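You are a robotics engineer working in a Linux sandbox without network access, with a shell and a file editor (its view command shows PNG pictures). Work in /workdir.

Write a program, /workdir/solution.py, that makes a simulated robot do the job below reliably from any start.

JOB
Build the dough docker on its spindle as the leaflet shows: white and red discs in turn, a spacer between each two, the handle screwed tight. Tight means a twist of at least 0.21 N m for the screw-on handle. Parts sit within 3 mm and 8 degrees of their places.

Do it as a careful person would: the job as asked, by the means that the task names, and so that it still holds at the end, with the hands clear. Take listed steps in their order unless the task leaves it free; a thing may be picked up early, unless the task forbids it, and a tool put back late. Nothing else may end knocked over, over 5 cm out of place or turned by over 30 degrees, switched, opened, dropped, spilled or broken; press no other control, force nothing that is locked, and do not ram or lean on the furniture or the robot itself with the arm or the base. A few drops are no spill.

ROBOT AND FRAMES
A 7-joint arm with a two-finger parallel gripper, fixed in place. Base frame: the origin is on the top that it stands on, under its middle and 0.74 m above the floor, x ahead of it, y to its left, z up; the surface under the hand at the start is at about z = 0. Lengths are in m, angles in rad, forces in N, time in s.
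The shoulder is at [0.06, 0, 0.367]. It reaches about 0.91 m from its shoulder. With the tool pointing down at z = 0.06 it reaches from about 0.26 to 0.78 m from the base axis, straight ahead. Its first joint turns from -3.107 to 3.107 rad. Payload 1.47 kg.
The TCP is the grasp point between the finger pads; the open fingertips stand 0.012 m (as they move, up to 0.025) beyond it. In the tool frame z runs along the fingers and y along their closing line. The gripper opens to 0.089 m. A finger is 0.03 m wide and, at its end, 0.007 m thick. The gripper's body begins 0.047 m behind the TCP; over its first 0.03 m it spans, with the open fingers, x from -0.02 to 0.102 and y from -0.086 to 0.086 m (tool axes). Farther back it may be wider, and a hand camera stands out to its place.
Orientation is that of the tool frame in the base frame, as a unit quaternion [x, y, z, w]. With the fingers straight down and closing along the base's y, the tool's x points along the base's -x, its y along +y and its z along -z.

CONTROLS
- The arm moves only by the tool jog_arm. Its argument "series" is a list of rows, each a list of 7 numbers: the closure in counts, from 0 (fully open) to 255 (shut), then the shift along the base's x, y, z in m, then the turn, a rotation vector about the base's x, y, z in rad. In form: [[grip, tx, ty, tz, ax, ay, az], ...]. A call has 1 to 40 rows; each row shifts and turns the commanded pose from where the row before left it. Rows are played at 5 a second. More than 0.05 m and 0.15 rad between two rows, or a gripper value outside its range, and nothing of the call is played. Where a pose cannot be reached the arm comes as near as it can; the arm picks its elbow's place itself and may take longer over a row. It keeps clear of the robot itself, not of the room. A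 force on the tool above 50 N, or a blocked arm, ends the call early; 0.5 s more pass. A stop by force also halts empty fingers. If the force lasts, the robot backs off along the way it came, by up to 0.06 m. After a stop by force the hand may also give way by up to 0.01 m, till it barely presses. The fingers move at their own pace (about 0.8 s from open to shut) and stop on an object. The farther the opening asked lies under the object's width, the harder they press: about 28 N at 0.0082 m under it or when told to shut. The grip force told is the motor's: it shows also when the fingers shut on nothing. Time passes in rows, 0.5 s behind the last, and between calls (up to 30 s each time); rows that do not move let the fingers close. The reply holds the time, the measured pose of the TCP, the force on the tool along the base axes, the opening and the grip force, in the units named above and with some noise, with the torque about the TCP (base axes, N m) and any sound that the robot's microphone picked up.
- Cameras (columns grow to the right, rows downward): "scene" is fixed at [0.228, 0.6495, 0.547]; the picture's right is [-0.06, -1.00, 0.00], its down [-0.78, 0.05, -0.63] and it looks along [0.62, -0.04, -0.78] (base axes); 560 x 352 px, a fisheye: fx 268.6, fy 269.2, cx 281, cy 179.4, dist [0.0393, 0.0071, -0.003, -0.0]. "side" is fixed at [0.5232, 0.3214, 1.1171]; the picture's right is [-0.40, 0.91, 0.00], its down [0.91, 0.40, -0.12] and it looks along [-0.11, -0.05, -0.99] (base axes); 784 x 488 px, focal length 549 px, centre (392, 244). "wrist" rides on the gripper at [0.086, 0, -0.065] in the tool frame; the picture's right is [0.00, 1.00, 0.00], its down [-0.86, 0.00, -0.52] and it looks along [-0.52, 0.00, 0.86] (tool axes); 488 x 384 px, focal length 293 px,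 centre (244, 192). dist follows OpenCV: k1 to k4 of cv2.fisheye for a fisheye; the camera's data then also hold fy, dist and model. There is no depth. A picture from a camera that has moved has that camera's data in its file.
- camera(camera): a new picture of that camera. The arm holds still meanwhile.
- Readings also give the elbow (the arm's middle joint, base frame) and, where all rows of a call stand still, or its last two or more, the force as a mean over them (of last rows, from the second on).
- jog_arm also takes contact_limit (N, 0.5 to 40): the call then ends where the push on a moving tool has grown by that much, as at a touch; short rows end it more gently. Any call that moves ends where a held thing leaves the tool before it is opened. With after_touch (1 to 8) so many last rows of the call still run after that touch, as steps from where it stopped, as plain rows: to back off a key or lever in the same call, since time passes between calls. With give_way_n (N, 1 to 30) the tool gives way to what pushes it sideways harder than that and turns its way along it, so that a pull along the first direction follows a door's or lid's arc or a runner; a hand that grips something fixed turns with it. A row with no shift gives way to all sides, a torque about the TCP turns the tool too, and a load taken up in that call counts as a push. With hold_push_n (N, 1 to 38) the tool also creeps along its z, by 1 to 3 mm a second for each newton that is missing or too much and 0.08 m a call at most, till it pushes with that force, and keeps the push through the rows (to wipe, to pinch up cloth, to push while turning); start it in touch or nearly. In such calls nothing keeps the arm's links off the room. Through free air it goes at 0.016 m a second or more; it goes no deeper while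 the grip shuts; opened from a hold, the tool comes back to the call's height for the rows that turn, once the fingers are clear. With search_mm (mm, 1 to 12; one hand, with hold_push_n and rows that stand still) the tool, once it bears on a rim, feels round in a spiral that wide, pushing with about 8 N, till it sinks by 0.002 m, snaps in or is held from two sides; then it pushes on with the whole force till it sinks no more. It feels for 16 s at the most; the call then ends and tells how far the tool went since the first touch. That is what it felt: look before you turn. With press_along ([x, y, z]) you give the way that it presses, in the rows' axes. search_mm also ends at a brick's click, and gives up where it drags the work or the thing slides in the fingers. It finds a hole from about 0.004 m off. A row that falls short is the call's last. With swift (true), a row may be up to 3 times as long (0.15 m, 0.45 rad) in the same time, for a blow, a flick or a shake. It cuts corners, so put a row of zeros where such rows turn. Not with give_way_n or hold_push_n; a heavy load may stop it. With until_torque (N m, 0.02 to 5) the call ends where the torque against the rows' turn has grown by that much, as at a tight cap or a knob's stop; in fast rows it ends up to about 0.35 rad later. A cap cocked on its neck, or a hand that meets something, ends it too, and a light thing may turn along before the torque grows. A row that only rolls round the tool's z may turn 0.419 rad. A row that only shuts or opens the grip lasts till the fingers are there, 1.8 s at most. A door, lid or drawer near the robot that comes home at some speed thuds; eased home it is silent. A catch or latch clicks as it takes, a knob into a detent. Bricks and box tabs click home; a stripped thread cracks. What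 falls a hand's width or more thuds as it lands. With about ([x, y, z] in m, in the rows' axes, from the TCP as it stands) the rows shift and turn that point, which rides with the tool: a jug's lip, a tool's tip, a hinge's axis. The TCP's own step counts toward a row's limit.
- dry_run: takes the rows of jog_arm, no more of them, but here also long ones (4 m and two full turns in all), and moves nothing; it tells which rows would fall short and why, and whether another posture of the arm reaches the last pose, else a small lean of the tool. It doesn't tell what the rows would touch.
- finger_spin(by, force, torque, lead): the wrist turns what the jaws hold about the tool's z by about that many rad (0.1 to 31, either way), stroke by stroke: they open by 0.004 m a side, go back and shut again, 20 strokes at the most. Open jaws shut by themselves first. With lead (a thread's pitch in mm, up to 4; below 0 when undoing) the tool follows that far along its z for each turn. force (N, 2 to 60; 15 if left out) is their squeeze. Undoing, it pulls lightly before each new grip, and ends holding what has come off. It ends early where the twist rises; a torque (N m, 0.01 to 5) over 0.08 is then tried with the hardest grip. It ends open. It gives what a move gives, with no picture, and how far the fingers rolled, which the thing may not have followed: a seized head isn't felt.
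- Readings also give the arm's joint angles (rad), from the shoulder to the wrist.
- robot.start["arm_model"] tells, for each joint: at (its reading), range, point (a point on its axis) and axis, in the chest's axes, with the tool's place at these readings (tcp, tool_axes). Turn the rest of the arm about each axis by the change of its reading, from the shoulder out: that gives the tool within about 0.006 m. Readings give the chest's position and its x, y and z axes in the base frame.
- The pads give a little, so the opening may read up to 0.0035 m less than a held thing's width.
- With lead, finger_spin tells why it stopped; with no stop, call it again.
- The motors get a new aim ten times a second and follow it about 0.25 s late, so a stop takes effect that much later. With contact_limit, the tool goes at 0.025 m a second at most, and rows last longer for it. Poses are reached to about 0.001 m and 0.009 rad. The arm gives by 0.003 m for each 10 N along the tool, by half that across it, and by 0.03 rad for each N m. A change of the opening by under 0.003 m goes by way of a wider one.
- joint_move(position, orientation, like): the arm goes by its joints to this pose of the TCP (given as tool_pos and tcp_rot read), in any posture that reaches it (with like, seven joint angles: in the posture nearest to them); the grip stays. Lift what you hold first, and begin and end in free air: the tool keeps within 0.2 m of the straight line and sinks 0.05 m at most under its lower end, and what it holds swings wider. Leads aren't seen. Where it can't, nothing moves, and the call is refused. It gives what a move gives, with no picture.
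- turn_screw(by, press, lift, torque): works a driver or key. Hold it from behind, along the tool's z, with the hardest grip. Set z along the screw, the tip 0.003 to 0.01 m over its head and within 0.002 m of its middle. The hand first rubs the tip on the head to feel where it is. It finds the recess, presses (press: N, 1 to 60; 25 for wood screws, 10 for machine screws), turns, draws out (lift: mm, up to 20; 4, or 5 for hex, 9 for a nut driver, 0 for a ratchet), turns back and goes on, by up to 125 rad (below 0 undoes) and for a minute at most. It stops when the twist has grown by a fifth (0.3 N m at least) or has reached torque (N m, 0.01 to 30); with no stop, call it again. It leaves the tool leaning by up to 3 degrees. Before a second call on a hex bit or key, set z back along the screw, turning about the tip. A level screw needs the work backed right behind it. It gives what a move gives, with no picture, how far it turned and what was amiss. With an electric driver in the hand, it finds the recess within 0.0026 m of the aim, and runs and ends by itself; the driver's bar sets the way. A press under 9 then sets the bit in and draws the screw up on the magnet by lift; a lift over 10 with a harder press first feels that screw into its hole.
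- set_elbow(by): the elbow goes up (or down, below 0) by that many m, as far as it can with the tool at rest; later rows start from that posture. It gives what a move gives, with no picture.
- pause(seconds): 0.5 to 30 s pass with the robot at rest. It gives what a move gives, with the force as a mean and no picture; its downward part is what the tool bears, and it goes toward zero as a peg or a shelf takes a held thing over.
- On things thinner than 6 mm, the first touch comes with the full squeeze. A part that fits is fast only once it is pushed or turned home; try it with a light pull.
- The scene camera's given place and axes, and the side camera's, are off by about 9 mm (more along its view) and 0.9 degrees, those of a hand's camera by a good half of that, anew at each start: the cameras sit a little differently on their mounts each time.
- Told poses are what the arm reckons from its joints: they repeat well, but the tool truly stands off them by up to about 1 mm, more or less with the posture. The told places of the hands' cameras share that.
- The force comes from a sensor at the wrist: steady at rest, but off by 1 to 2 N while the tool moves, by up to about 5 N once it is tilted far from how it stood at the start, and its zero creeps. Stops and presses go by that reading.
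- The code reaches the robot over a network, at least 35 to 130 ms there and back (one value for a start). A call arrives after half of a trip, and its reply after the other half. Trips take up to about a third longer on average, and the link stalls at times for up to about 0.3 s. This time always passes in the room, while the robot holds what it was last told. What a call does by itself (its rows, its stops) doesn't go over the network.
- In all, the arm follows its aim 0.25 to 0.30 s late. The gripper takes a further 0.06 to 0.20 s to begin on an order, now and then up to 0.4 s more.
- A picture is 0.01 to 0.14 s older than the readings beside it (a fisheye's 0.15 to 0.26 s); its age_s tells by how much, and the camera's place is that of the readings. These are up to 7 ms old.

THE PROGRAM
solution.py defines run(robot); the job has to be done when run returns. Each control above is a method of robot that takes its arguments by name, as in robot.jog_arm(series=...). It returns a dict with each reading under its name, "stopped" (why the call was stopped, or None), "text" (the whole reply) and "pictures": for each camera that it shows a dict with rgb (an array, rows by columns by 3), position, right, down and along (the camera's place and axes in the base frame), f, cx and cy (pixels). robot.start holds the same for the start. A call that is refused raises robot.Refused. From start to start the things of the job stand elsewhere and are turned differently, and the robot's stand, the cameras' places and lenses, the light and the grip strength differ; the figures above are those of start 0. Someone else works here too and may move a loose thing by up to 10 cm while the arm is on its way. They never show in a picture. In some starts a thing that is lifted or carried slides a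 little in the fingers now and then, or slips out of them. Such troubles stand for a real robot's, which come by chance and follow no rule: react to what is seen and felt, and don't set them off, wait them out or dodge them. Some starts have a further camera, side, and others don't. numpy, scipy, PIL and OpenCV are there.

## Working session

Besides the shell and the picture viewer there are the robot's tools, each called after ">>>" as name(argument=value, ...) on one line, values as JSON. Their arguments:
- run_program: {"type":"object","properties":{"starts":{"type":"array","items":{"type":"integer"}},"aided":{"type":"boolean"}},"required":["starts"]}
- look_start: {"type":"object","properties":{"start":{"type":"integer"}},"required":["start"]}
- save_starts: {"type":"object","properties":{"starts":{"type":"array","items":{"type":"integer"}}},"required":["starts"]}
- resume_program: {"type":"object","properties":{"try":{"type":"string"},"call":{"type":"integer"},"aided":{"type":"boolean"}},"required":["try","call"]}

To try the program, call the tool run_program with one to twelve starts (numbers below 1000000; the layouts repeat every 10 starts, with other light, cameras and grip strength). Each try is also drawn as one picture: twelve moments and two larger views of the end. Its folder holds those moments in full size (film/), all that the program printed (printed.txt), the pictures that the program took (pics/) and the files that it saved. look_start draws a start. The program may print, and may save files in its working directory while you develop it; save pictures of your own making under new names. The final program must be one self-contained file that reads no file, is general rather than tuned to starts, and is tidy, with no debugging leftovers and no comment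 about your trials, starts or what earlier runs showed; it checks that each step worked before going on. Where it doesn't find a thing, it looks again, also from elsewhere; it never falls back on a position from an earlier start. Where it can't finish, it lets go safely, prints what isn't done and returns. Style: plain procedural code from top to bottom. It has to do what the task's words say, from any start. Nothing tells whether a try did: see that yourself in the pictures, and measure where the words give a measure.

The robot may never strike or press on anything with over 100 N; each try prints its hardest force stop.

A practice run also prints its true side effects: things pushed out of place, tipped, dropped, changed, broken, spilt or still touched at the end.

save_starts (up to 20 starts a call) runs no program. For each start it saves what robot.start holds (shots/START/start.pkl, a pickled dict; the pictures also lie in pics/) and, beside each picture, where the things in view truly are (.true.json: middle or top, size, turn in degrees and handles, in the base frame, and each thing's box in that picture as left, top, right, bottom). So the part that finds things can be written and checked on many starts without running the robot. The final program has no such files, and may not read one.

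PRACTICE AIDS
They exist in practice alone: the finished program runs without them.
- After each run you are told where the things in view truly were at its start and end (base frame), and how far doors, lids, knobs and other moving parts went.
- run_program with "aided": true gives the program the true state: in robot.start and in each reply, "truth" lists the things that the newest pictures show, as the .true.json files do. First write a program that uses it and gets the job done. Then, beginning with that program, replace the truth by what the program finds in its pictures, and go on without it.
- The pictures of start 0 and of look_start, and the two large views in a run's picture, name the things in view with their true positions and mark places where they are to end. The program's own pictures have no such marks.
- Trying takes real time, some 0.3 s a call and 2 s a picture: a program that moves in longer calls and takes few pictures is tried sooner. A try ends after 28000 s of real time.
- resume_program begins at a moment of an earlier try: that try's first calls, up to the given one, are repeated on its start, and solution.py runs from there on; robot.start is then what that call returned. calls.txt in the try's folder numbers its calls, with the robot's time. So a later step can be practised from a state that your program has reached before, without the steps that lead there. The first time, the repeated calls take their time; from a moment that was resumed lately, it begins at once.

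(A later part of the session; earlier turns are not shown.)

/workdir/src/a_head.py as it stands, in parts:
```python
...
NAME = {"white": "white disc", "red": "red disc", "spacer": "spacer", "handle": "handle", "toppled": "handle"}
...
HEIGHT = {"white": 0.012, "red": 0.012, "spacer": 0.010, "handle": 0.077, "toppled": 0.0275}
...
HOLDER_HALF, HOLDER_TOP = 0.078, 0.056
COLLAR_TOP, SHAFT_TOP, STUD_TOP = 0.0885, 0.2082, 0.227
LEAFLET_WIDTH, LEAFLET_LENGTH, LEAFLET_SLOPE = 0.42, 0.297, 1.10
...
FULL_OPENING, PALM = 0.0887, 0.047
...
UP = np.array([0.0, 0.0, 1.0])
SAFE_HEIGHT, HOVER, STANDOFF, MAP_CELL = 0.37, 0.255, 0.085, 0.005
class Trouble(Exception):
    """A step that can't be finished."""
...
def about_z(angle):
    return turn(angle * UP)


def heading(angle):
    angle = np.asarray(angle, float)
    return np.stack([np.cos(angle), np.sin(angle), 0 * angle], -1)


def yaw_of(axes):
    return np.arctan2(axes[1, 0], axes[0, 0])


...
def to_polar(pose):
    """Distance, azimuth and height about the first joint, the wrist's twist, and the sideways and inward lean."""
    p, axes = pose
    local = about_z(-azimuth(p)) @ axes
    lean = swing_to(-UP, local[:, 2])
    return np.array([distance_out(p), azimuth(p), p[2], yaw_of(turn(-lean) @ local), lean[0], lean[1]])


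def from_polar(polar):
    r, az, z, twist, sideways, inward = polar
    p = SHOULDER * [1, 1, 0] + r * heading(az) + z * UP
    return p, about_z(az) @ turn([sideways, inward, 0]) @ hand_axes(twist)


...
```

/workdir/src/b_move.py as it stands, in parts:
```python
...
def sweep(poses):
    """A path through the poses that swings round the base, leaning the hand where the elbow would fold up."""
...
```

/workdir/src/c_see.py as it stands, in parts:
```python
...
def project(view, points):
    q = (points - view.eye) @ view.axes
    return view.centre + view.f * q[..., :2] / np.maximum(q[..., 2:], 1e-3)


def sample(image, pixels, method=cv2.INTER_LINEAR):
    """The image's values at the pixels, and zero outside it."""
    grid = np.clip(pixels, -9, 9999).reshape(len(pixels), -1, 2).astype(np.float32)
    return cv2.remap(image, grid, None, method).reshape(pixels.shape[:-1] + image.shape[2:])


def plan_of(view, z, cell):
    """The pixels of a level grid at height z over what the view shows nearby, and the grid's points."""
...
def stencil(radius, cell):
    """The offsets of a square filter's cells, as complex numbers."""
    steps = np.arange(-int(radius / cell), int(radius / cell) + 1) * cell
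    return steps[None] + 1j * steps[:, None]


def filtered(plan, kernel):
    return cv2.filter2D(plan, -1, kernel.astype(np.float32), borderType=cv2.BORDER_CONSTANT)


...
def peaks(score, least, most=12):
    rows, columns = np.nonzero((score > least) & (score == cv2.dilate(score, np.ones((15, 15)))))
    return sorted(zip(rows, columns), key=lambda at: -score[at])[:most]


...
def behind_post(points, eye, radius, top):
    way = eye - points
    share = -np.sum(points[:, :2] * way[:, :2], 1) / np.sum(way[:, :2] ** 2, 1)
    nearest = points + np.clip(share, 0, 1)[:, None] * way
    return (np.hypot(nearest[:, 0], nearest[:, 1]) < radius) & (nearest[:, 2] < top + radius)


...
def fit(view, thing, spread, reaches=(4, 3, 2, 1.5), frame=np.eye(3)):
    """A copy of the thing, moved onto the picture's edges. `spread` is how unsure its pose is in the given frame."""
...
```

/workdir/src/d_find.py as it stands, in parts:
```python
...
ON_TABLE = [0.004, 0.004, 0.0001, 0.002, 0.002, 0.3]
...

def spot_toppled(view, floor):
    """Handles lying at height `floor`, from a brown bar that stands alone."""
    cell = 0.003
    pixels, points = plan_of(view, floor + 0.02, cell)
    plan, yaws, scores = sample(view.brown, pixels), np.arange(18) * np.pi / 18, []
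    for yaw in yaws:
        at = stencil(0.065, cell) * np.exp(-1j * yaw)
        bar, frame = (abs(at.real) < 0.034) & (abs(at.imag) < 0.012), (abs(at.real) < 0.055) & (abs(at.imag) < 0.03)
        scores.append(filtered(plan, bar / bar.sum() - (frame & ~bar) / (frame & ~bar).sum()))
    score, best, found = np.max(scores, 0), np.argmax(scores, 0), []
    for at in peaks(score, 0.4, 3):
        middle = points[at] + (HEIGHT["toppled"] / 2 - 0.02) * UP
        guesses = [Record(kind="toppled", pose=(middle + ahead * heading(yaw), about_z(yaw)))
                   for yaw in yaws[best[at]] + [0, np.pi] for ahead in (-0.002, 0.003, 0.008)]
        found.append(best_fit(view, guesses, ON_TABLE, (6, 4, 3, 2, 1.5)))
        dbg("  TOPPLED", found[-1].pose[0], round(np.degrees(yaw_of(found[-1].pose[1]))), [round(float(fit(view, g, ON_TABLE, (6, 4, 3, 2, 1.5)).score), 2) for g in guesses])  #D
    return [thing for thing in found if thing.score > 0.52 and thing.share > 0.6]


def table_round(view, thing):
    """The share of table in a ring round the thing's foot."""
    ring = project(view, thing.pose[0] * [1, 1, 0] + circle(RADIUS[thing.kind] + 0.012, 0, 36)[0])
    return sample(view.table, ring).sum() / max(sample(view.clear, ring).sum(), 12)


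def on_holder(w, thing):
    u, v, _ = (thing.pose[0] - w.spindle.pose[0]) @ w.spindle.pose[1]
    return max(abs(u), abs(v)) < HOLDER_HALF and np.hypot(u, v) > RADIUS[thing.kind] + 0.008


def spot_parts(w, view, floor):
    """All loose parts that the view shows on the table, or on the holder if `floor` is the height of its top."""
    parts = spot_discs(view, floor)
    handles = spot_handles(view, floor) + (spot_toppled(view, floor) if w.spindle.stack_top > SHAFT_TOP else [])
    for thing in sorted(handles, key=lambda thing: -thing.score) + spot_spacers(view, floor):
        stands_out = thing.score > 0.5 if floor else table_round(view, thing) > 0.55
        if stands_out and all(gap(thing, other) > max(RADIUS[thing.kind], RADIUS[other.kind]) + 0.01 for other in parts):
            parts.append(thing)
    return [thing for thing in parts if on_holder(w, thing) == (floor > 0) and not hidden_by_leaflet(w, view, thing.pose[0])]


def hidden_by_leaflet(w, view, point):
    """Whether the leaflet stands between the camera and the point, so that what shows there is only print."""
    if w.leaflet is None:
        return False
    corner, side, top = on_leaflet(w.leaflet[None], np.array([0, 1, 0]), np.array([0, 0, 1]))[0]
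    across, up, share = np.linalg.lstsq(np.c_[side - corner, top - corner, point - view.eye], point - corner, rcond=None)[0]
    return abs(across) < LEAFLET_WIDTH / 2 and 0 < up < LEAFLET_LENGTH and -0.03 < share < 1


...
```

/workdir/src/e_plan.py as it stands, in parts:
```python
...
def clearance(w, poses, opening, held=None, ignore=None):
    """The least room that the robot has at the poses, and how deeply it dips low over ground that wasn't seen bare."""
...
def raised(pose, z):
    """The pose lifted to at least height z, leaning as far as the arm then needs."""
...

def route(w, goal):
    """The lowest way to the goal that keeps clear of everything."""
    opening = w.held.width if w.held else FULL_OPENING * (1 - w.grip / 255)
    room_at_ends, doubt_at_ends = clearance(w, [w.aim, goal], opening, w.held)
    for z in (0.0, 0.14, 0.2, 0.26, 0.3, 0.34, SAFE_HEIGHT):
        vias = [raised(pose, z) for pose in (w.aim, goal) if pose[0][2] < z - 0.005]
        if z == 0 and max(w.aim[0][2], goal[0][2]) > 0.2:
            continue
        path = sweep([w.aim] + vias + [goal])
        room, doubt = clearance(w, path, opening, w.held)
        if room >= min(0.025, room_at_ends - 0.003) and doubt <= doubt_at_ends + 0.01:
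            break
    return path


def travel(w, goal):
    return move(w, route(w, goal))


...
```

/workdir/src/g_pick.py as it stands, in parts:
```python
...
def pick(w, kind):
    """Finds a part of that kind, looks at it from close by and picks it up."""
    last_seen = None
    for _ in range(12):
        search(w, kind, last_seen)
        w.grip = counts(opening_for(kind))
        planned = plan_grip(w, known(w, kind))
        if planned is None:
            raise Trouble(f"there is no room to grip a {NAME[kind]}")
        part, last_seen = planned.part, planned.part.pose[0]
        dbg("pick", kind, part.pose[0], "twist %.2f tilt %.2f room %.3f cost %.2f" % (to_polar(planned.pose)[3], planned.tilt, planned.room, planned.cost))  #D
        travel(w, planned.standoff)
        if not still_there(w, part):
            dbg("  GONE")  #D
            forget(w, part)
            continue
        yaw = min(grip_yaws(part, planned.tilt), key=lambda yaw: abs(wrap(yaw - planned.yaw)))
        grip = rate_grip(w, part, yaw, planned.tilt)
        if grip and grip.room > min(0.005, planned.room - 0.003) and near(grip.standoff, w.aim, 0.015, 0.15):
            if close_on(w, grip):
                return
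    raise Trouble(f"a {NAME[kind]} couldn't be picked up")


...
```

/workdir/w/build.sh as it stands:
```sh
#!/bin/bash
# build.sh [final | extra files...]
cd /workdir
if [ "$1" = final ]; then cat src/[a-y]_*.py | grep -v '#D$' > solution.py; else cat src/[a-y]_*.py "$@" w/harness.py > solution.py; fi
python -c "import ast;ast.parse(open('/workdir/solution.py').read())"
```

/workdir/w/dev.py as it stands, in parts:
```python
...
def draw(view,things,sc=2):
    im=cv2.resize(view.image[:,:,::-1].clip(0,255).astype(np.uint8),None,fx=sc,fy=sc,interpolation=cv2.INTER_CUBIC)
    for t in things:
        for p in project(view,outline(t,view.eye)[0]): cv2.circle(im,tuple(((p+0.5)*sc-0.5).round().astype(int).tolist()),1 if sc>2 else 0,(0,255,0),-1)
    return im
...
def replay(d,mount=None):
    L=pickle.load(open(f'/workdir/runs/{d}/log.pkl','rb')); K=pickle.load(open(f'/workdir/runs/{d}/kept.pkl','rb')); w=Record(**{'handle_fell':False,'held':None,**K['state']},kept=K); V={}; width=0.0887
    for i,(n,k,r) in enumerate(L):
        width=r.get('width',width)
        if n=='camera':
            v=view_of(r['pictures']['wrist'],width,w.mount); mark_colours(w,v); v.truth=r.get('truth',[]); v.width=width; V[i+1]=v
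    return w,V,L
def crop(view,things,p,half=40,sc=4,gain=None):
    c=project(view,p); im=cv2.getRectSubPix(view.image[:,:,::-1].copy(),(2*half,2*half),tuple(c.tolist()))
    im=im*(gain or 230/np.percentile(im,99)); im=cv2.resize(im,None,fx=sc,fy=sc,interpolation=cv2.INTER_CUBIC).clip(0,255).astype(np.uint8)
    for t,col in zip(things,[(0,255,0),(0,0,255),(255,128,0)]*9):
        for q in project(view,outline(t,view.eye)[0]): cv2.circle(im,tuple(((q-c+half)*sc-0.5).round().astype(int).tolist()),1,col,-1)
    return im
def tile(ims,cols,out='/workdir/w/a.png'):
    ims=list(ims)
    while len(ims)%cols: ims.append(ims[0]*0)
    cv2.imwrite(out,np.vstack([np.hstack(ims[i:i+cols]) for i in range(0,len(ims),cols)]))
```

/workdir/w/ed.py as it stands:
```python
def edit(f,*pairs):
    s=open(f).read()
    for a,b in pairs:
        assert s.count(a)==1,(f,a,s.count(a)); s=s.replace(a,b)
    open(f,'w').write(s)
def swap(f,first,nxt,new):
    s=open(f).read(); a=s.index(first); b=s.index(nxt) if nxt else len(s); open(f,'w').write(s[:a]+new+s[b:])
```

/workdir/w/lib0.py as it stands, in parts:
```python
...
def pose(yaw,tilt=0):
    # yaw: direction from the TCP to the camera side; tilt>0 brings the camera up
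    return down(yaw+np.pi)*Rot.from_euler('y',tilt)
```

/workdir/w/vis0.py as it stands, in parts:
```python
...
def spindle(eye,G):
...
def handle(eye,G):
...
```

```bash
cd /workdir && cat w/t14.py; grep -n "TOPPLED\|DROPPED\|LOST\|^\[[0-9]*\] pick\|REFIT" runs/014*/dbg.txt | cut -c1-150 | head -50; grep -B3 -A3 LOST runs/013_start12/dbg.txt | cut -c1-200
```

```text
exec(open('/workdir/w/dev.py').read())
LOG=[]; keep=lambda *a:None
for d,ids in (('013_start12',(29,73,132,146,223)),('013_start15',(73,88,103,150,188)),('013_start14',(29,119,206)),('011_start7',(133,165,225))):
    w,V,L=replay(d)
    for i in ids:
        w.held=w.kept['held_%d'%i]; w.held.firm=True; p=w.held.pose; w.held.pose=(p[0]-[0,0,0.0007],p[1]); print(d,i,w.held.kind); t=time.time(); measure_held(w,V[i])
print(time.time()-t)
for d in ('013_start15','013_start19','013_start12'):
    w,V,L=replay(d); S=[];F=[];miss=[]
    for i,v in V.items():
        T=[np.array(x['centre']) for x in v.truth if 'handle' in x['name']]
        for f in spot_handles(v,0.0):
            if T and np.linalg.norm(f.pose[0]-T[0])<0.02: S.append(f.score)
            elif table_round(v,f)>0.55: F.append((i,f.score))
    print(d,np.round(S,2),F)
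1:[1] pick handle [0.0723 0.6897 0.0385] twist -0.18 tilt 0.00 room 0.031 cost 0.00
2:[3]   TOPPLED [0.0721 0.6831 0.0138] 92 [0.2, 0.23, 0.3, 0.18, 0.21, 0.2]
3:[3]   TOPPLED [0.0362 0.5508 0.0137] -126 [0.32, 0.3, 0.3, 0.33, 0.26, 0.31]
4:[3]   TOPPLED [-0.216   0.5195  0.0137] -92 [0.11, 0.12, 0.1, 0.14, 0.13, 0.09]
7:[10] DROPPED
8:[12]   TOPPLED [0.2133 0.3917 0.0137] 83 [0.37, 0.41, 0.49, 0.36, 0.33, 0.37]
9:[12]   TOPPLED [0.4693 0.3539 0.0137] -91 [0.31, 0.31, 0.18, 0.33, 0.3, 0.3]
10:[12]   TOPPLED [0.426  0.4565 0.0138] 43 [0.69, 0.69, 0.69, 0.68, 0.69, 0.69]
11:[12]   TOPPLED [0.214  0.3961 0.0698] -98 [0.38, 0.29, 0.36, 0.4, 0.28, 0.46]
12:[12]   TOPPLED [0.4354 0.3781 0.0697] -91 [0.32, 0.34, 0.31, 0.35, 0.38, 0.36]
13:[12]   TOPPLED [0.3907 0.4772 0.0698] -138 [0.42, 0.43, 0.37, 0.53, 0.55, 0.4]
14:[13] pick handle [0.426  0.4565 0.0138] twist -0.14 tilt 0.90 room 0.011 cost 1.31
15:[15]   TOPPLED [0.4201 0.4523 0.0138] -139 [0.32, 0.34, 0.35, 0.4, 0.48, 0.38]
16:[15]   TOPPLED [0.461  0.3436 0.0137] -86 [0.09, 0.07, 0.09, 0.1, 0.06, 0.11]
17:[15]   TOPPLED [0.631  0.4522 0.0138] 136 [0.12, 0.11, 0.18, 0.18, 0.15, 0.12]
18:[15]   REFIT 0.34
20:[17]   TOPPLED [0.4206 0.4526 0.0138] -139 [0.41, 0.56, 0.53, 0.61, 0.61, 0.61]
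21:[17]   TOPPLED [0.4933 0.697  0.0138] 158 [0.28, 0.12, 0.16, 0.11, 0.19, 0.18]
22:[17]   TOPPLED [0.532  0.1432 0.0137] -124 [0.09, 0.11, 0.09, 0.08, 0.11, 0.11]
23:[17]   TOPPLED [0.4197 0.4544 0.0697] -139 [0.33, 0.35, 0.24, 0.4, 0.32, 0.46]
24:[17]   TOPPLED [0.4814 0.6522 0.0698] 145 [0.21, 0.16, 0.13, 0.14, 0.13, 0.13]
25:[17]   TOPPLED [0.5088 0.1973 0.0698] 105 [0.14, 0.1, 0.1, 0.06, 0.1, 0.06]
26:[18] pick handle [0.4206 0.4526 0.0138] twist -0.18 tilt 0.00 room 0.036 cost 1.87
27:[20]   TOPPLED [0.4204 0.4528 0.0138] -139 [0.2, 0.32, 0.33, 0.46, 0.35, 0.33]
28:[20]   TOPPLED [0.5297 0.4471 0.0138] -47 [0.08, 0.06, 0.07, 0.09, 0.12, 0.08]
29:[20]   TOPPLED [0.4862 0.3131 0.0137] 61 [0.22, 0.26, 0.21, 0.19, 0.18, 0.19]
30:[20]   REFIT 0.46
35:[30] pick handle [0.3972 0.4471 0.0138] twist 1.01 tilt 0.90 room 0.028 cost 1.30
36:[32]   TOPPLED [0.3978 0.4475 0.0138] 110 [0.56, 0.36, 0.34, 0.22, 0.35, 0.36]
37:[32]   TOPPLED [0.4983 0.6423 0.0138] 21 [0.15, 0.13, 0.2, 0.17, 0.19, 0.19]
38:[32]   TOPPLED [0.5069 0.4243 0.0138] 163 [0.11, 0.07, 0.12, 0.12, 0.08, 0.09]
43:[42] pick handle [0.4205 0.3747 0.0385] twist -0.45 tilt 0.00 room 0.070 cost 0.06
44:[44]   TOPPLED [0.4114 0.3721 0.0138] 16 [0.24, 0.3, 0.29, 0.25, 0.25, 0.25]
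45:[44]   TOPPLED [0.4823 0.4259 0.0138] 90 [0.34, 0.37, 0.36, 0.3, 0.31, 0.32]
46:[44]   TOPPLED [0.4794 0.4547 0.0138] 95 [0.12, 0.21, 0.2, 0.19, 0.17, 0.2]
50:[51] DROPPED
51:[53]   TOPPLED [0.2201 0.3912 0.0137] 92 [0.4, 0.4, 0.49, 0.34, 0.4, 0.23]
52:[53]   TOPPLED [0.4696 0.3351 0.0138] -91 [0.22, 0.22, 0.25, 0.36, 0.33, 0.32]
53:[53]   TOPPLED [-0.1418  0.5879  0.0137] 80 [0.3, 0.33, 0.23, 0.28, 0.27, 0.32]
54:[53]   TOPPLED [0.4358 0.378  0.0698] -91 [0.29, 0.33, 0.31, 0.31, 0.39, 0.39]
55:[53]   TOPPLED [0.2105 0.4108 0.0698] 88 [0.34, 0.43, 0.36, 0.38, 0.32, 0.4]
56:[53]   TOPPLED [0.0624 0.5919 0.0697] -108 [0.41, 0.41, 0.29, 0.38, 0.46, 0.34]
57:[55]   TOPPLED [0.0506 0.5931 0.0137] 79 [0.36, 0.25, 0.3, 0.31, 0.31, 0.35]
58:[55]   TOPPLED [-0.3207  0.3038  0.0138] 79 [0.37, 0.37, 0.36, 0.32, 0.37, 0.37]
59:[55]   TOPPLED [-0.25    0.7347  0.0138] 79 [0.38, 0.43, 0.42, 0.31, 0.33, 0.37]
60:[55]   TOPPLED [-0.2745  0.3438  0.0698] -102 [0.17, 0.19, 0.19, 0.17, 0.2, 0.18]
61:[55]   TOPPLED [0.0465 0.5814 0.0698] -103 [0.31, 0.27, 0.3, 0.29, 0.36, 0.31]
62:[55]   TOPPLED [-0.217   0.7028  0.0698] 79 [0.33, 0.35, 0.45, 0.35, 0.34, 0.3]
63:[57]   TOPPLED [-0.3299  0.0255  0.0138] -66 [0.23, 0.18, 0.21, 0.13, 0.31, 0.27]
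64:[57]   TOPPLED [-0.2477  0.0823  0.0138] -104 [0.23, 0.2, 0.21, 0.24, 0.22, 0.13]
[116]   at grip: off [0.1522 0.1853 0.5947] [-0.5, -0.2, -0.4]
[117]   closed 0.0564 [0.1, -0.4, 2.0]
[119]    ! jog_arm [0.3753, -0.4879, 0.2693] 0.0 [-1.3, -1.2, 0.1] ['heard: thud', 'stopped in row 10: the held thing left the tool; the commanded pose is now the measured one']
[120]   LOST white [ 0.3794 -0.4854  0.2682]
[123]   stack [-0.5517 -0.3812 -2.5985] score 0.35 share 1.00
[124] pick white [-0.1904 -0.3361  0.0042] twist 0.21 tilt 0.00 room 0.032 cost 0.00
[128]   at grip: off [1.3801 0.4371 0.2097] [0.1, -0.2, -0.2]
```

```bash
cd /workdir && ls runs | tail -3; cat > w/t15.py <<'E'
exec(open('/workdir/w/dev.py').read())
LOG=[]; keep=lambda *a:None; dbg=lambda *a:None
d=glob.glob('/workdir/runs/014*')[0].split('/')[-1]
w,V,L=replay(d); ims=[];ms=[]
for i in (12,15,17,20,32):
    v=V[i]; T=[t for t in v.truth if 'handle' in t['name']]; 
    p=np.array([0.4205,0.4526,0.0138]) if i<30 else np.array([0.3978,0.4475,0.0138]); print(i,T[:1])
    half=70
    ims.append(crop(v,[],p,half,2))
    c=project(v,p); m=cv2.getRectSubPix(np.dstack([v.table,v.clear*0.3,v.brown]).astype(np.float32)*255,(2*half,2*half),tuple(c.tolist()))
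    ms.append(cv2.resize(m,None,fx=2,fy=2).astype(np.uint8))
tile(ims+ms,5)
E
python w/t15.py | cut -c1-250
```

```text
013_start15
013_start19
014_start14
12 [{'name': 'screw-on handle', 'centre': [0.42, 0.453, 0.014], 'size': [0.03, 0.03, 0.077], 'yaw': 131.0, 'tilt': 92, 'foot_top_z': [-0.002, 0.03]}]
15 [{'name': 'screw-on handle', 'centre': [0.42, 0.453, 0.014], 'size': [0.03, 0.03, 0.077], 'yaw': 131.0, 'tilt': 92, 'foot_top_z': [-0.002, 0.03]}]
17 [{'name': 'screw-on handle', 'centre': [0.42, 0.453, 0.014], 'size': [0.03, 0.03, 0.077], 'yaw': 131.0, 'tilt': 92, 'foot_top_z': [-0.002, 0.03]}]
20 [{'name': 'screw-on handle', 'centre': [0.42, 0.453, 0.014], 'size': [0.03, 0.03, 0.077], 'yaw': 131.0, 'tilt': 92, 'foot_top_z': [-0.002, 0.03]}]
32 [{'name': 'screw-on handle', 'centre': [0.397, 0.447, 0.014], 'size': [0.03, 0.03, 0.077], 'yaw': 20.0, 'tilt': 92, 'foot_top_z': [-0.002, 0.03]}]
```

View /workdir/w/a.png

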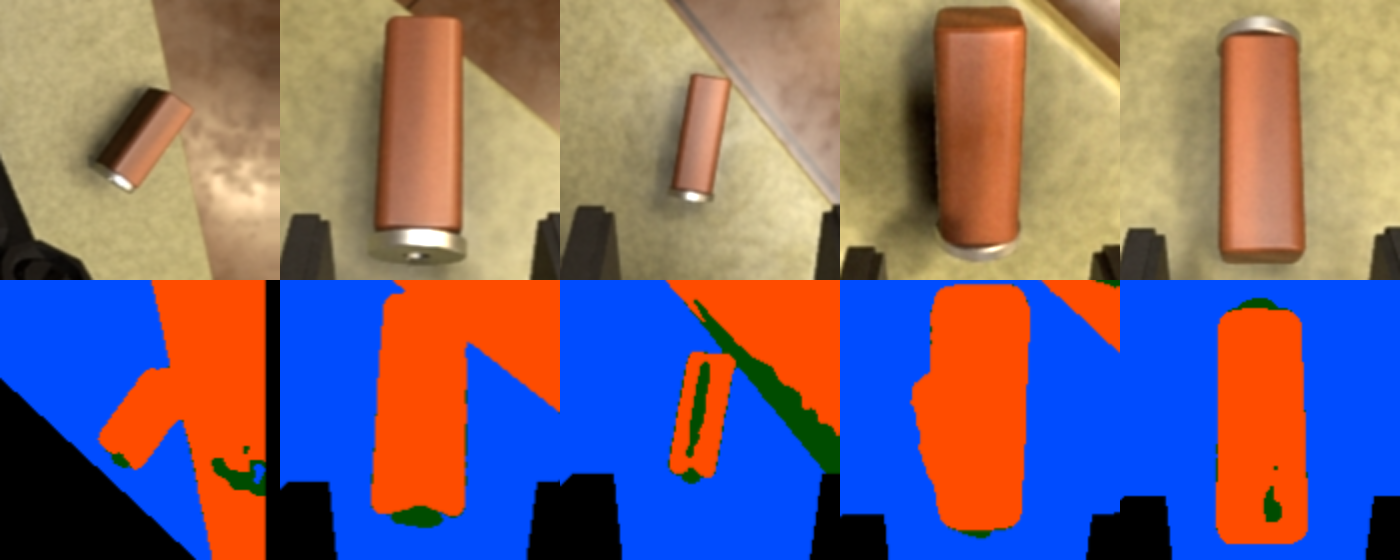

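```bash
cd /workdir && cat > w/e8.py <<'E'
exec(open('/workdir/w/ed.py').read())
swap('src/d_find.py','def spot_toppled','def table_round','''def fit_toppled(view, guess):
    """Fits a lying handle. Its score also counts the colours: wood all along, and bare steel at the threaded end."""
    found = fit(view, guess, ON_TABLE, (6, 4, 3, 2, 1.5))
    p, axes = found.pose
    wood = project(view, p + np.array([[x, y, 0.012] for x in np.linspace(-0.034, 0.026, 9) for y in (-0.008, 0.008)]) @ axes.T)
    steel = project(view, p + np.array([[x, y, 0.015] for x in (0.033, 0.036) for y in (-0.004, 0, 0.004)]) @ axes.T)
    colours = sample(view.brown, wood).mean() + sample(view.clear - view.table - 1.5 * view.brown, steel).mean()
    found.score = 0.7 * found.score + 0.2 * colours
    return found


def spot_toppled(view, floor):
    """Handles lying at height `floor`, from a brown bar that stands alone."""
    cell = 0.003
    pixels, points = plan_of(view, floor + 0.02, cell)
    plan, yaws, scores = sample(view.brown, pixels), np.arange(18) * np.pi / 18, []
    for yaw in yaws:
        at = stencil(0.065, cell) * np.exp(-1j * yaw)
        bar, frame = (abs(at.real) < 0.034) & (abs(at.imag) < 0.012), (abs(at.real) < 0.055) & (abs(at.imag) < 0.03)
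        scores.append(filtered(plan, bar / bar.sum() - (frame & ~bar) / (frame & ~bar).sum()))
    score, best, found = np.max(scores, 0), np.argmax(scores, 0), []
    for at in peaks(score, 0.4, 3):
        middle = points[at] + (HEIGHT["toppled"] / 2 - 0.02) * UP
        fits = [fit_toppled(view, Record(kind="toppled", pose=(middle + ahead * heading(yaw), about_z(yaw))))
                for yaw in yaws[best[at]] + [0, np.pi] for ahead in (-0.007, -0.002, 0.003, 0.008)]
        found.append(max(fits, key=lambda thing: thing.score))
        dbg("  TOPPLED", found[-1].pose[0], round(np.degrees(yaw_of(found[-1].pose[1]))), [round(float(f.score), 2) for f in fits]) if found[-1].score > 0.45 else 0  #D
    return [thing for thing in found if thing.score > 0.56 and thing.share > 0.6]


''')
E
python w/e8.py; cat > w/t15.py <<'E'
exec(open('/workdir/w/dev.py').read())
LOG=[]; keep=lambda *a:None
w,V,L=replay('014_start14')
for i,v in V.items():
    dbg=lambda *a: print(i,*a)
    for fl in (0,HOLDER_TOP): spot_toppled(v,fl)
E
python w/t15.py | cut -c1-250
```

```text
12   TOPPLED [0.2133 0.3917 0.0137] 83 [0.34, 0.34, 0.32, 0.69, 0.36, 0.29, 0.29, 0.29]
12   TOPPLED [0.4734 0.3607 0.0137] 78 [0.29, 0.31, 0.35, 0.51, 0.26, 0.33, 0.32, 0.33]
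12   TOPPLED [0.4201 0.4513 0.0138] -139 [0.48, 0.58, 0.58, 0.58, 0.82, 0.83, 0.83, 0.83]
12   TOPPLED [0.2175 0.4148 0.0698] 87 [0.36, 0.41, 0.32, 0.48, 0.3, 0.36, 0.29, 0.42]
12   TOPPLED [0.4354 0.3972 0.0697] 91 [0.21, 0.35, 0.39, 0.57, 0.33, 0.34, 0.39, 0.37]
12   TOPPLED [0.3907 0.4772 0.0698] -138 [0.4, 0.37, 0.38, 0.36, 0.57, 0.66, 0.68, 0.46]
15   TOPPLED [0.4201 0.4523 0.0138] -139 [0.26, 0.3, 0.34, 0.34, 0.35, 0.45, 0.71, 0.47]
17   TOPPLED [0.4206 0.4526 0.0138] -139 [0.48, 0.44, 0.59, 0.58, 0.74, 0.83, 0.82, 0.82]
17   TOPPLED [0.424  0.4582 0.0697] -139 [0.3, 0.42, 0.47, 0.5, 0.6, 0.57, 0.54, 0.52]
20   TOPPLED [0.4204 0.4528 0.0138] -139 [0.19, 0.22, 0.32, 0.33, 0.6, 0.6, 0.44, 0.43]
20   TOPPLED [0.4831 0.3864 0.0698] -90 [0.38, 0.37, 0.34, 0.3, 0.32, 0.42, 0.45, 0.5]
32   TOPPLED [0.3978 0.4475 0.0138] 110 [0.69, 0.69, 0.54, 0.44, 0.22, 0.28, 0.39, 0.4]
44   TOPPLED [0.4882 0.4364 0.0698] 90 [0.36, 0.33, 0.38, 0.46, 0.34, 0.37, 0.33, 0.34]
53   TOPPLED [0.2201 0.3912 0.0137] 92 [0.28, 0.38, 0.26, 0.63, 0.32, 0.47, 0.3, 0.3]
53   TOPPLED [0.4357 0.3971 0.0697] 91 [0.22, 0.25, 0.38, 0.51, 0.3, 0.33, 0.39, 0.39]
53   TOPPLED [0.2121 0.4168 0.0698] 86 [0.43, 0.28, 0.3, 0.56, 0.39, 0.36, 0.37, 0.36]
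55   TOPPLED [0.0506 0.5931 0.0137] 79 [0.34, 0.46, 0.33, 0.36, 0.28, 0.26, 0.39, 0.4]
55   TOPPLED [-0.25    0.7347  0.0138] 79 [0.48, 0.46, 0.48, 0.47, 0.25, 0.3, 0.31, 0.36]
55   TOPPLED [-0.217   0.7028  0.0698] 79 [0.41, 0.42, 0.42, 0.48, 0.29, 0.31, 0.3, 0.29]
57   TOPPLED [-0.2481  0.0891  0.0138] 74 [0.22, 0.5, 0.5, 0.51, 0.26, 0.3, 0.3, 0.18]
57   TOPPLED [0.2389 0.4309 0.0137] -144 [0.45, 0.39, 0.55, 0.54, 0.34, 0.45, 0.56, 0.56]
57   TOPPLED [0.2231 0.4279 0.0698] -153 [0.42, 0.39, 0.45, 0.35, 0.41, 0.33, 0.36, 0.61]
59   TOPPLED [ 0.3837 -0.1366  0.0138] 178 [0.23, 0.28, 0.48, 0.25, 0.19, 0.3, 0.61, 0.6]
59   TOPPLED [ 0.3772 -0.0823  0.0698] 2 [0.51, 0.28, 0.23, 0.33, 0.18, 0.18, 0.27, 0.35]
61   TOPPLED [ 0.4853 -0.0462  0.0137] 21 [0.45, 0.45, 0.42, 0.25, 0.14, 0.28, 0.36, 0.31]
```

```bash
cd /workdir && cat > w/e8.py <<'E'
exec(open('/workdir/w/ed.py').read())
edit('src/d_find.py',('''    return [thing for thing in parts if on_holder(w, thing) == (floor > 0) and not hidden_by_leaflet(w, view, thing.pose[0])]


def hidden_by_leaflet(w, view, point):
    """Whether the leaflet stands between the camera and the point, so that what shows there is only print."""
    if w.leaflet is None:
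        return False
''','''    return [thing for thing in parts if on_holder(w, thing) == (floor > 0) and not hidden(w, view, thing.pose[0])]


def hidden(w, view, point):
    """Whether the stack or the leaflet stands between the camera and the point, so that what shows there is no loose part."""
    foot, top = w.spindle.pose[0], w.spindle.stack_top
    if top > COLLAR_TOP and behind_post(point[None] - foot, view.eye - foot, 0.025, top - 0.025)[0]:
        return True
    if w.leaflet is None:
        return False
'''))
E
python w/e8.py; cat > w/t15.py <<'E'
exec(open('/workdir/w/dev.py').read())
LOG=[]; keep=lambda *a:None; dbg=lambda *a:None
w,V,L=replay('014_start14'); print(w.spindle.pose[0])
for i,v in V.items():
    for fl in (0,HOLDER_TOP):
        for t in spot_parts(w,v,fl): print(i,t.kind,t.pose[0],round(t.score,2),round(table_round(v,t),2))
E
python w/t15.py | cut -c1-250
```

```text
[ 0.2212  0.4204 -0.0008]
3 handle [0.0714 0.69   0.0385] 0.67 0.78
12 toppled [0.4201 0.4513 0.0138] 0.83 0.74
15 toppled [0.4201 0.4523 0.0138] 0.71 0.66
17 toppled [0.4206 0.4526 0.0138] 0.83 0.78
20 toppled [0.4204 0.4528 0.0138] 0.6 0.71
32 toppled [0.3978 0.4475 0.0138] 0.69 0.93
44 handle [0.4218 0.3747 0.0385] 0.66 0.75
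55 spacer [-0.2465  0.4383  0.005 ] 0.37 0.74
55 spacer [-0.2657  0.3146  0.005 ] 0.34 0.69
```

```bash
cd /workdir && cat > w/t16.py <<'E'
exec(open('/workdir/w/dev.py').read())
LOG=[]; keep=lambda *a:None; dbg=lambda *a:None
w,V,L=replay('014_start14'); v=V[55]; print(w.leaflet, v.eye)
cv2.imwrite('/workdir/w/a.png',draw(v,spot_parts(w,v,0.0),2))
E
python w/t16.py | cut -c1-250
```

```text
[0.0457 0.4254 2.9807] [0.0304 0.4901 0.4538]
```

View /workdir/w/a.png

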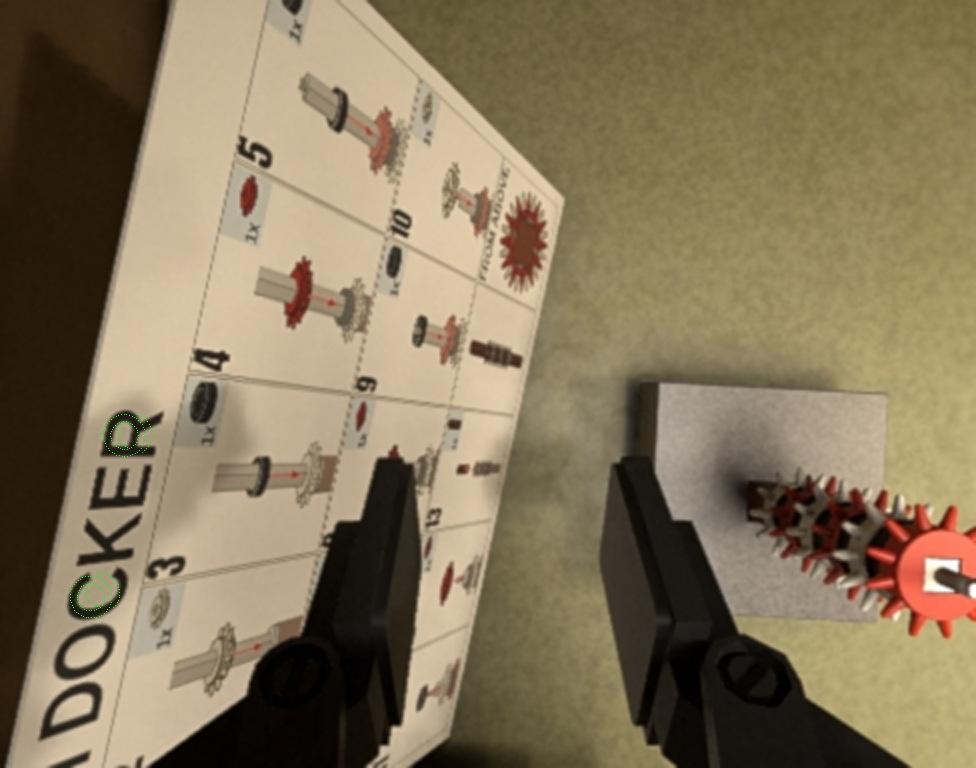

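```bash
cd /workdir && cat > w/e8.py <<'E'
exec(open('/workdir/w/ed.py').read())
edit('src/d_find.py',('0 < up < LEAFLET_LENGTH and','0 < up < LEAFLET_LENGTH + 0.04 and'))
swap('src/e_plan.py','def route(','def travel(','''def ways_to(w, goal):
    """The corners of ways to the goal, the lowest first. A part is carried low for a stretch, so that it can't fall far."""
    start, end = to_polar(w.aim), to_polar(goal)
    if w.held and start[2] < 0.16 and end[2] > 0.2:
        for share in (0.65, 0.5, 0.35, 0.2):
            corner = raised(from_polar(start + share * (end - start) * [1, 1, 0, 1, 1, 1]), 0.1)
            yield [corner, raised(corner, end[2])]
    if max(start[2], end[2]) < 0.2:
        yield []
    for z in (0.14, 0.2, 0.26, 0.3, 0.34, SAFE_HEIGHT):
        yield [raised(pose, z) for pose in (w.aim, goal) if pose[0][2] < z - 0.005]


def route(w, goal):
    """The lowest way to the goal that keeps clear of everything."""
    opening = w.held.width if w.held else FULL_OPENING * (1 - w.grip / 255)
    room_at_ends, doubt_at_ends = clearance(w, [w.aim, goal], opening, w.held)
    for corners in ways_to(w, goal):
        path = sweep([w.aim] + corners + [goal])
        room, doubt = clearance(w, path, opening, w.held)
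        if room >= min(0.025, room_at_ends - 0.003) and doubt <= doubt_at_ends + 0.01:
            break
    dbg("  route", [c[0].round(2).tolist() for c in corners], "room %.3f" % room) if w.held else 0  #D
    return path


''')
edit('src/g_pick.py',('''        if planned is None:
            raise Trouble(f"there is no room to grip a {NAME[kind]}")
''','''        if planned is None:
            w.parts = [part for part in w.parts if NAME[part.kind] != NAME[kind]]
            continue
'''))
E
python w/e8.py; w/build.sh; grep -n "ft_torque\|twist" runs/013_start19/dbg.txt | tail -3 | cut -c1-300; tail -12 runs/013_start19/dbg.txt | cut -c1-400
```

```text
120:[225] pick handle [0.1683 0.6304 0.0385] twist -0.72 tilt 0.00 room 0.070 cost 0.01
121:[228] pick handle [0.1676 0.6314 0.0392] twist 0.68 tilt 0.00 room 0.070 cost 0.01
134:[247]    ! finger_spin [0.2197, 0.4202, 0.271] 0.0393 [0.4, -1.0, 0.1] ['fingers rolled: 4.171', 'strokes: 4', 'stopped: the twist at the wrist rose to the torque asked for']
[238]    ! jog_arm [0.2212, 0.4193, 0.288] 0.0261 [0.6, -1.2, 0.9] ['stopped in row 1: the force on the tool changed by as much as was asked; the commanded pose now lies on the ro']
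[238]   down z 0.2282 of 0.2105 off [0.5226 0.1032] [0.6, -1.2, 0.9] 0.0261
[240]    ! jog_arm [0.2196, 0.4217, 0.2794] 0.0261 [0.6, -1.4, 1.1] ['the tool went since the first touch: [-0.0018, 0.0015, -0.0088]', 'stopped in row 2: it sank and bears again, or is held from two sides; the commanded pose is now the measured o']
[240]   searched z 0.2196 [-0.8636  1.9091]
[243]    ! finger_spin [0.221, 0.42, 0.2761] 0.0393 [0.4, -1.1, 0.2] ['fingers rolled: 19.373', 'strokes: 7']
[243]   spun off [  0.5364   0.2091 276.9534] [-0.0104 -0.0027 -0.9999]
[245]    ! finger_spin [0.2202, 0.4193, 0.2725] 0.0389 [0.7, -0.7, 0.2] ['fingers rolled: 15.359', 'strokes: 6']
[245]   spun off [ -0.2636  -0.4909 273.3534] [ 0.0015 -0.0014 -1.    ]
[247]    ! finger_spin [0.2197, 0.4202, 0.271] 0.0393 [0.4, -1.0, 0.1] ['fingers rolled: 4.171', 'strokes: 4', 'stopped: the twist at the wrist rose to the torque asked for']
[247]   spun off [ -0.7636   0.4091 271.8534] [-0.0051  0.0074 -1.    ]
[250]    ! jog_arm [0.2201, 0.4198, 0.3122] 0.0 [0.2, -0.8, 0.8] ['stopped in row 2: the force on the tool changed by as much as was asked; the commanded pose now lies on the ro']
[251]   gap 0.0012782680396264956
```

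>>> run_program(starts=[13,17,18,26,20,25], aided=true)

```text
start 13: the program ran to its end; ended at 534 s after 225 calls; force stops 0; side effects: none; picture: runs/015_start13/film.png
truly, at the start (base frame, m): pin disc middle [0.407, -0.392, 0.006], turned 145.0 degrees; spacer ring middle [0.283, -0.246, 0.005], turned 159.0 degrees; pin disc middle [0.331, -0.5, 0.006], turned 135.0 degrees; spacer ring middle [0.211, -0.148, 0.005], turned 108.0 degrees; pin disc middle [0.353, -0.601, 0.006], turned -179.0 degrees; spacer ring middle [0.138, -0.199, 0.005], turned 153.0 degrees; pin disc middle [0.491, -0.441, 0.006], turned -155.0 degrees; spacer ring middle [0.133, -0.295, 0.005], turned 133.0 degrees; pin disc middle [0.535, -0.562, 0.006], turned -101.0 degrees; spacer ring middle [0.032, -0.313, 0.005], turned 171.0 degrees; pin disc middle [0.446, -0.654, 0.006], turned -90.0 degrees; screw-on handle middle [-0.064, -0.295, 0.039], turned 103.0 degrees; docker spindle middle [0.212, -0.396, 0.12], turned 135.0 degrees; leaflet middle [0.119, -0.624, 0.133], turned 143.0 degrees; corn starch tin middle [-0.311, -0.353, 0.064], turned 125.0 degrees; granite holder middle [0.212, -0.396, 0.028], turned 135.0 degrees
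truly, at the end (base frame, m): pin disc middle [0.212, -0.396, 0.095], turned 134.0 degrees; spacer ring middle [0.212, -0.396, 0.128], turned 157.0 degrees; pin disc middle [0.212, -0.396, 0.117], turned 134.0 degrees; spacer ring middle [0.212, -0.396, 0.194], turned 108.0 degrees; pin disc middle [0.212, -0.396, 0.139], turned 45.0 degrees; spacer ring middle [0.211, -0.396, 0.172], turned 176.0 degrees; pin disc middle [0.212, -0.396, 0.161], turned -136.0 degrees; spacer ring middle [0.211, -0.396, 0.15], turned 110.0 degrees; pin disc middle [0.212, -0.396, 0.183], turned 134.0 degrees; spacer ring middle [0.212, -0.396, 0.106], turned -151.0 degrees; pin disc middle [0.212, -0.396, 0.205], turned -136.0 degrees; screw-on handle middle [0.212, -0.396, 0.249], turned 87.0 degrees; docker spindle middle [0.212, -0.396, 0.12], turned 134.0 degrees; granite holder middle [0.212, -0.396, 0.028], turned 135.0 degrees; leaflet middle [0.119, -0.624, 0.133], turned 143.0 degrees
Done: all discs and spacers are on the spindle and the handle is tight.
calls 225 real s 1256 clock 533.8

start 17: the program ran to its end; ended at 603 s after 273 calls; force stops 0; side effects: none; picture: runs/015_start17/film.png
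truly, at the start (base frame, m): pin disc middle [0.551, -0.265, 0.006], turned 150.0 degrees; spacer ring middle [0.478, -0.114, 0.005], turned 139.0 degrees; pin disc middle [0.411, -0.383, 0.006], turned 159.0 degrees; spacer ring middle [0.361, -0.069, 0.005], turned 100.0 degrees; pin disc middle [0.46, -0.493, 0.006], turned 169.0 degrees; spacer ring middle [0.244, 0.017, 0.005], turned 118.0 degrees; pin disc middle [0.583, -0.373, 0.006], turned 175.0 degrees; spacer ring middle [0.301, -0.134, 0.005], turned 102.0 degrees; pin disc middle [0.675, -0.466, 0.006], turned -150.0 degrees; spacer ring middle [0.262, -0.06, 0.005], turned 151.0 degrees; pin disc middle [0.488, -0.594, 0.006], turned -139.0 degrees; screw-on handle middle [0.162, -0.193, 0.039], turned 140.0 degrees; docker spindle middle [0.353, -0.255, 0.12], turned 135.0 degrees; granite holder middle [0.353, -0.255, 0.028], turned 135.0 degrees
truly, at the end (base frame, m): pin disc middle [0.353, -0.254, 0.139], turned 133.0 degrees; spacer ring middle [0.354, -0.255, 0.15], turned 179.0 degrees; pin disc middle [0.353, -0.255, 0.161], turned -47.0 degrees; spacer ring middle [0.353, -0.254, 0.106], turned 52.0 degrees; pin disc middle [0.353, -0.255, 0.095], turned 133.0 degrees; spacer ring middle [0.353, -0.255, 0.194], turned 40.0 degrees; pin disc middle [0.354, -0.254, 0.117], turned -46.0 degrees; pin disc middle [0.354, -0.255, 0.183], turned -137.0 degrees; spacer ring middle [0.353, -0.255, 0.172], turned 126.0 degrees; pin disc middle [0.353, -0.255, 0.205], turned -137.0 degrees; screw-on handle middle [0.353, -0.255, 0.249], turned 158.0 degrees; docker spindle middle [0.353, -0.255, 0.12], turned 133.0 degrees; granite holder middle [0.354, -0.255, 0.028], turned 135.0 degrees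; leaflet middle [0.108, -0.414, 0.133], turned 120.0 degrees
Done: all discs and spacers are on the spindle and the handle is tight.
calls 273 real s 1250 clock 602.9

start 18: the program ran to its end; ended at 606 s after 251 calls; force stops 0; side effects: none; picture: runs/015_start18/film.png
truly, at the start (base frame, m): pin disc middle [0.583, -0.002, 0.006], turned 152.0 degrees; spacer ring middle [0.308, -0.027, 0.005], turned 170.0 degrees; pin disc middle [0.57, -0.109, 0.006], turned -168.0 degrees; spacer ring middle [0.251, -0.007, 0.005], turned 149.0 degrees; pin disc middle [0.667, -0.211, 0.006], turned -133.0 degrees; spacer ring middle [0.227, -0.072, 0.005], turned -141.0 degrees; pin disc middle [0.687, 0.02, 0.006], turned -98.0 degrees; spacer ring middle [0.309, -0.211, 0.005], turned -180.0 degrees; pin disc middle [0.78, 0.023, 0.006], turned -109.0 degrees; spacer ring middle [0.24, -0.135, 0.005], turned 178.0 degrees; pin disc middle [0.768, -0.109, 0.006], turned -65.0 degrees; screw-on handle middle [0.112, -0.268, 0.039], turned 169.0 degrees; docker spindle middle [0.43, -0.13, 0.12], turned -180.0 degrees; granite holder middle [0.43, -0.13, 0.028], turned -180.0 degrees; leaflet middle [0.512, -0.41, 0.133], turned -172.0 degrees
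truly, at the end (base frame, m): pin disc middle [0.43, -0.13, 0.095], turned 179.0 degrees; spacer ring middle [0.43, -0.13, 0.106], turned -169.0 degrees; pin disc middle [0.43, -0.13, 0.161], turned 179.0 degrees; spacer ring middle [0.429, -0.13, 0.194], turned -167.0 degrees; pin disc middle [0.43, -0.13, 0.139], turned -91.0 degrees; spacer ring middle [0.43, -0.129, 0.172], turned -75.0 degrees; pin disc middle [0.43, -0.13, 0.117], turned -91.0 degrees; spacer ring middle [0.43, -0.13, 0.128], turned -154.0 degrees; pin disc middle [0.43, -0.13, 0.183], turned -91.0 degrees; spacer ring middle [0.43, -0.13, 0.15], turned 178.0 degrees; pin disc middle [0.43, -0.13, 0.205], turned -91.0 degrees; screw-on handle middle [0.43, -0.13, 0.249], turned -155.0 degrees; docker spindle middle [0.43, -0.13, 0.12], turned 179.0 degrees; granite holder middle [0.43, -0.13, 0.028], turned -180.0 degrees; leaflet middle [0.512, -0.41, 0.133], turned -172.0 degrees
Done: all discs and spacers are on the spindle and the handle is tight.
calls 251 real s 1442 clock 605.9

start 26: the program ran to its end; ended at 590 s after 259 calls; force stops 0; side effects: none; picture: runs/015_start26/film.png
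truly, at the start (base frame, m): pin disc middle [0.531, 0.01, 0.006], turned -154.0 degrees; spacer ring middle [0.415, 0.021, 0.005], turned 156.0 degrees; pin disc middle [0.586, -0.099, 0.006], turned 173.0 degrees; spacer ring middle [0.291, -0.101, 0.005], turned -180.0 degrees; pin disc middle [0.639, -0.195, 0.006], turned -116.0 degrees; spacer ring middle [0.194, 0.05, 0.005], turned -155.0 degrees; pin disc middle [0.636, 0.016, 0.006], turned -117.0 degrees; spacer ring middle [0.299, -0.188, 0.005], turned -169.0 degrees; pin disc middle [0.736, -0.018, 0.006], turned -81.0 degrees; spacer ring middle [0.218, -0.141, 0.005], turned -173.0 degrees; pin disc middle [0.778, -0.27, 0.006], turned -45.0 degrees; screw-on handle middle [0.127, -0.273, 0.039], turned 179.0 degrees; docker spindle middle [0.43, -0.13, 0.12], turned -180.0 degrees; granite holder middle [0.43, -0.13, 0.028], turned -180.0 degrees
truly, at the end (base frame, m): pin disc middle [0.43, -0.13, 0.183], turned -92.0 degrees; spacer ring middle [0.43, -0.13, 0.106], turned 133.0 degrees; pin disc middle [0.43, -0.13, 0.161], turned 178.0 degrees; spacer ring middle [0.43, -0.13, 0.15], turned -156.0 degrees; pin disc middle [0.43, -0.13, 0.139], turned -92.0 degrees; spacer ring middle [0.43, -0.13, 0.194], turned 66.0 degrees; pin disc middle [0.43, -0.13, 0.117], turned -92.0 degrees; spacer ring middle [0.43, -0.13, 0.128], turned -167.0 degrees; pin disc middle [0.43, -0.13, 0.095], turned -91.0 degrees; spacer ring middle [0.431, -0.13, 0.172], turned -133.0 degrees; pin disc middle [0.43, -0.13, 0.205], turned -2.0 degrees; screw-on handle middle [0.43, -0.13, 0.249], turned -162.0 degrees; docker spindle middle [0.43, -0.13, 0.12], turned 179.0 degrees; granite holder middle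 [0.43, -0.13, 0.028], turned -180.0 degrees; leaflet middle [0.5, -0.376, 0.133], turned 178.0 degrees
Done: all discs and spacers are on the spindle and the handle is tight.
calls 259 real s 1240 clock 589.8

start 20: the program ran to its end; ended at 578 s after 328 calls; force stops 0; side effects: none; picture: runs/015_start20/film.png
truly, at the start (base frame, m): pin disc middle [0.312, 0.36, 0.006], turned -101.0 degrees; spacer ring middle [0.213, 0.181, 0.005], turned -119.0 degrees; pin disc middle [0.506, 0.317, 0.006], turned -117.0 degrees; spacer ring middle [0.165, 0.123, 0.005], turned -118.0 degrees; pin disc middle [0.621, 0.335, 0.006], turned -93.0 degrees; spacer ring middle [0.262, 0.125, 0.005], turned -102.0 degrees; pin disc middle [0.484, 0.432, 0.006], turned -72.0 degrees; spacer ring middle [0.318, 0.09, 0.005], turned -153.0 degrees; pin disc middle [0.567, 0.526, 0.006], turned -49.0 degrees; spacer ring middle [0.37, -0.019, 0.005], turned -158.0 degrees; pin disc middle [0.7, 0.42, 0.006], turned -9.0 degrees; screw-on handle middle [0.274, -0.107, 0.039], turned -102.0 degrees; docker spindle middle [0.396, 0.212, 0.12], turned -135.0 degrees; granite holder middle [0.396, 0.212, 0.028], turned -135.0 degrees
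truly, at the end (base frame, m): pin disc middle [0.396, 0.212, 0.139], turned -44.0 degrees; spacer ring middle [0.395, 0.212, 0.194], turned -119.0 degrees; pin disc middle [0.396, 0.213, 0.161], turned -46.0 degrees; spacer ring middle [0.395, 0.212, 0.172], turned -30.0 degrees; pin disc middle [0.395, 0.212, 0.095], turned -135.0 degrees; spacer ring middle [0.395, 0.213, 0.15], turned -83.0 degrees; pin disc middle [0.396, 0.213, 0.117], turned 134.0 degrees; spacer ring middle [0.395, 0.212, 0.106], turned -127.0 degrees; pin disc middle [0.395, 0.212, 0.183], turned -46.0 degrees; spacer ring middle [0.396, 0.213, 0.128], turned -87.0 degrees; pin disc middle [0.395, 0.212, 0.205], turned 44.0 degrees; screw-on handle middle [0.396, 0.212, 0.249], turned -109.0 degrees; docker spindle middle [0.396, 0.212, 0.12], turned -135.0 degrees; granite holder middle [0.396, 0.212, 0.028], turned -135.0 degrees; leaflet middle [0.657, 0.131, 0.133], turned -132.0 degrees
Done: all discs and spacers are on the spindle and the handle is tight.
calls 328 real s 1236 clock 578.2

start 25: the program ran to its end; ended at 599 s after 262 calls; force stops 0; side effects: none; picture: runs/015_start25/film.png
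truly, at the start (base frame, m): pin disc middle [0.346, 0.296, 0.006], turned 83.0 degrees; spacer ring middle [0.279, 0.561, 0.005], turned 72.0 degrees; pin disc middle [0.215, 0.277, 0.006], turned 80.0 degrees; spacer ring middle [0.385, 0.595, 0.005], turned 105.0 degrees; pin disc middle [0.163, 0.176, 0.006], turned 130.0 degrees; spacer ring middle [0.316, 0.642, 0.005], turned 112.0 degrees; pin disc middle [0.321, 0.171, 0.006], turned 137.0 degrees; spacer ring middle [0.192, 0.577, 0.005], turned 85.0 degrees; pin disc middle [0.285, 0.043, 0.006], turned 169.0 degrees; spacer ring middle [0.231, 0.665, 0.005], turned 107.0 degrees; pin disc middle [0.164, 0.083, 0.006], turned -180.0 degrees; screw-on handle middle [0.285, 0.757, 0.039], turned 90.0 degrees; docker spindle middle [0.22, 0.42, 0.12], turned 90.0 degrees; granite holder middle [0.22, 0.42, 0.028], turned 90.0 degrees; leaflet middle [-0.053, 0.429, 0.133], turned 104.0 degrees
truly, at the end (base frame, m): pin disc middle [0.22, 0.42, 0.095], turned -93.0 degrees; spacer ring middle [0.22, 0.42, 0.106], turned 141.0 degrees; pin disc middle [0.22, 0.42, 0.117], turned 89.0 degrees; spacer ring middle [0.219, 0.42, 0.194], turned 125.0 degrees; pin disc middle [0.22, 0.42, 0.183], turned 88.0 degrees; spacer ring middle [0.22, 0.42, 0.15], turned 180.0 degrees; pin disc middle [0.22, 0.42, 0.161], turned 178.0 degrees; spacer ring middle [0.22, 0.419, 0.128], turned -49.0 degrees; pin disc middle [0.22, 0.42, 0.139], turned -92.0 degrees; spacer ring middle [0.22, 0.42, 0.172], turned 126.0 degrees; pin disc middle [0.22, 0.42, 0.205], turned -92.0 degrees; screw-on handle middle [0.22, 0.42, 0.249], turned 114.0 degrees; docker spindle middle [0.22, 0.42, 0.12], turned 88.0 degrees;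 granite holder middle [0.22, 0.42, 0.028], turned 90.0 degrees; leaflet middle [-0.053, 0.429, 0.133], turned 104.0 degrees
Done: all discs and spacers are on the spindle and the handle is tight.
calls 262 real s 1184 clock 599.4
```

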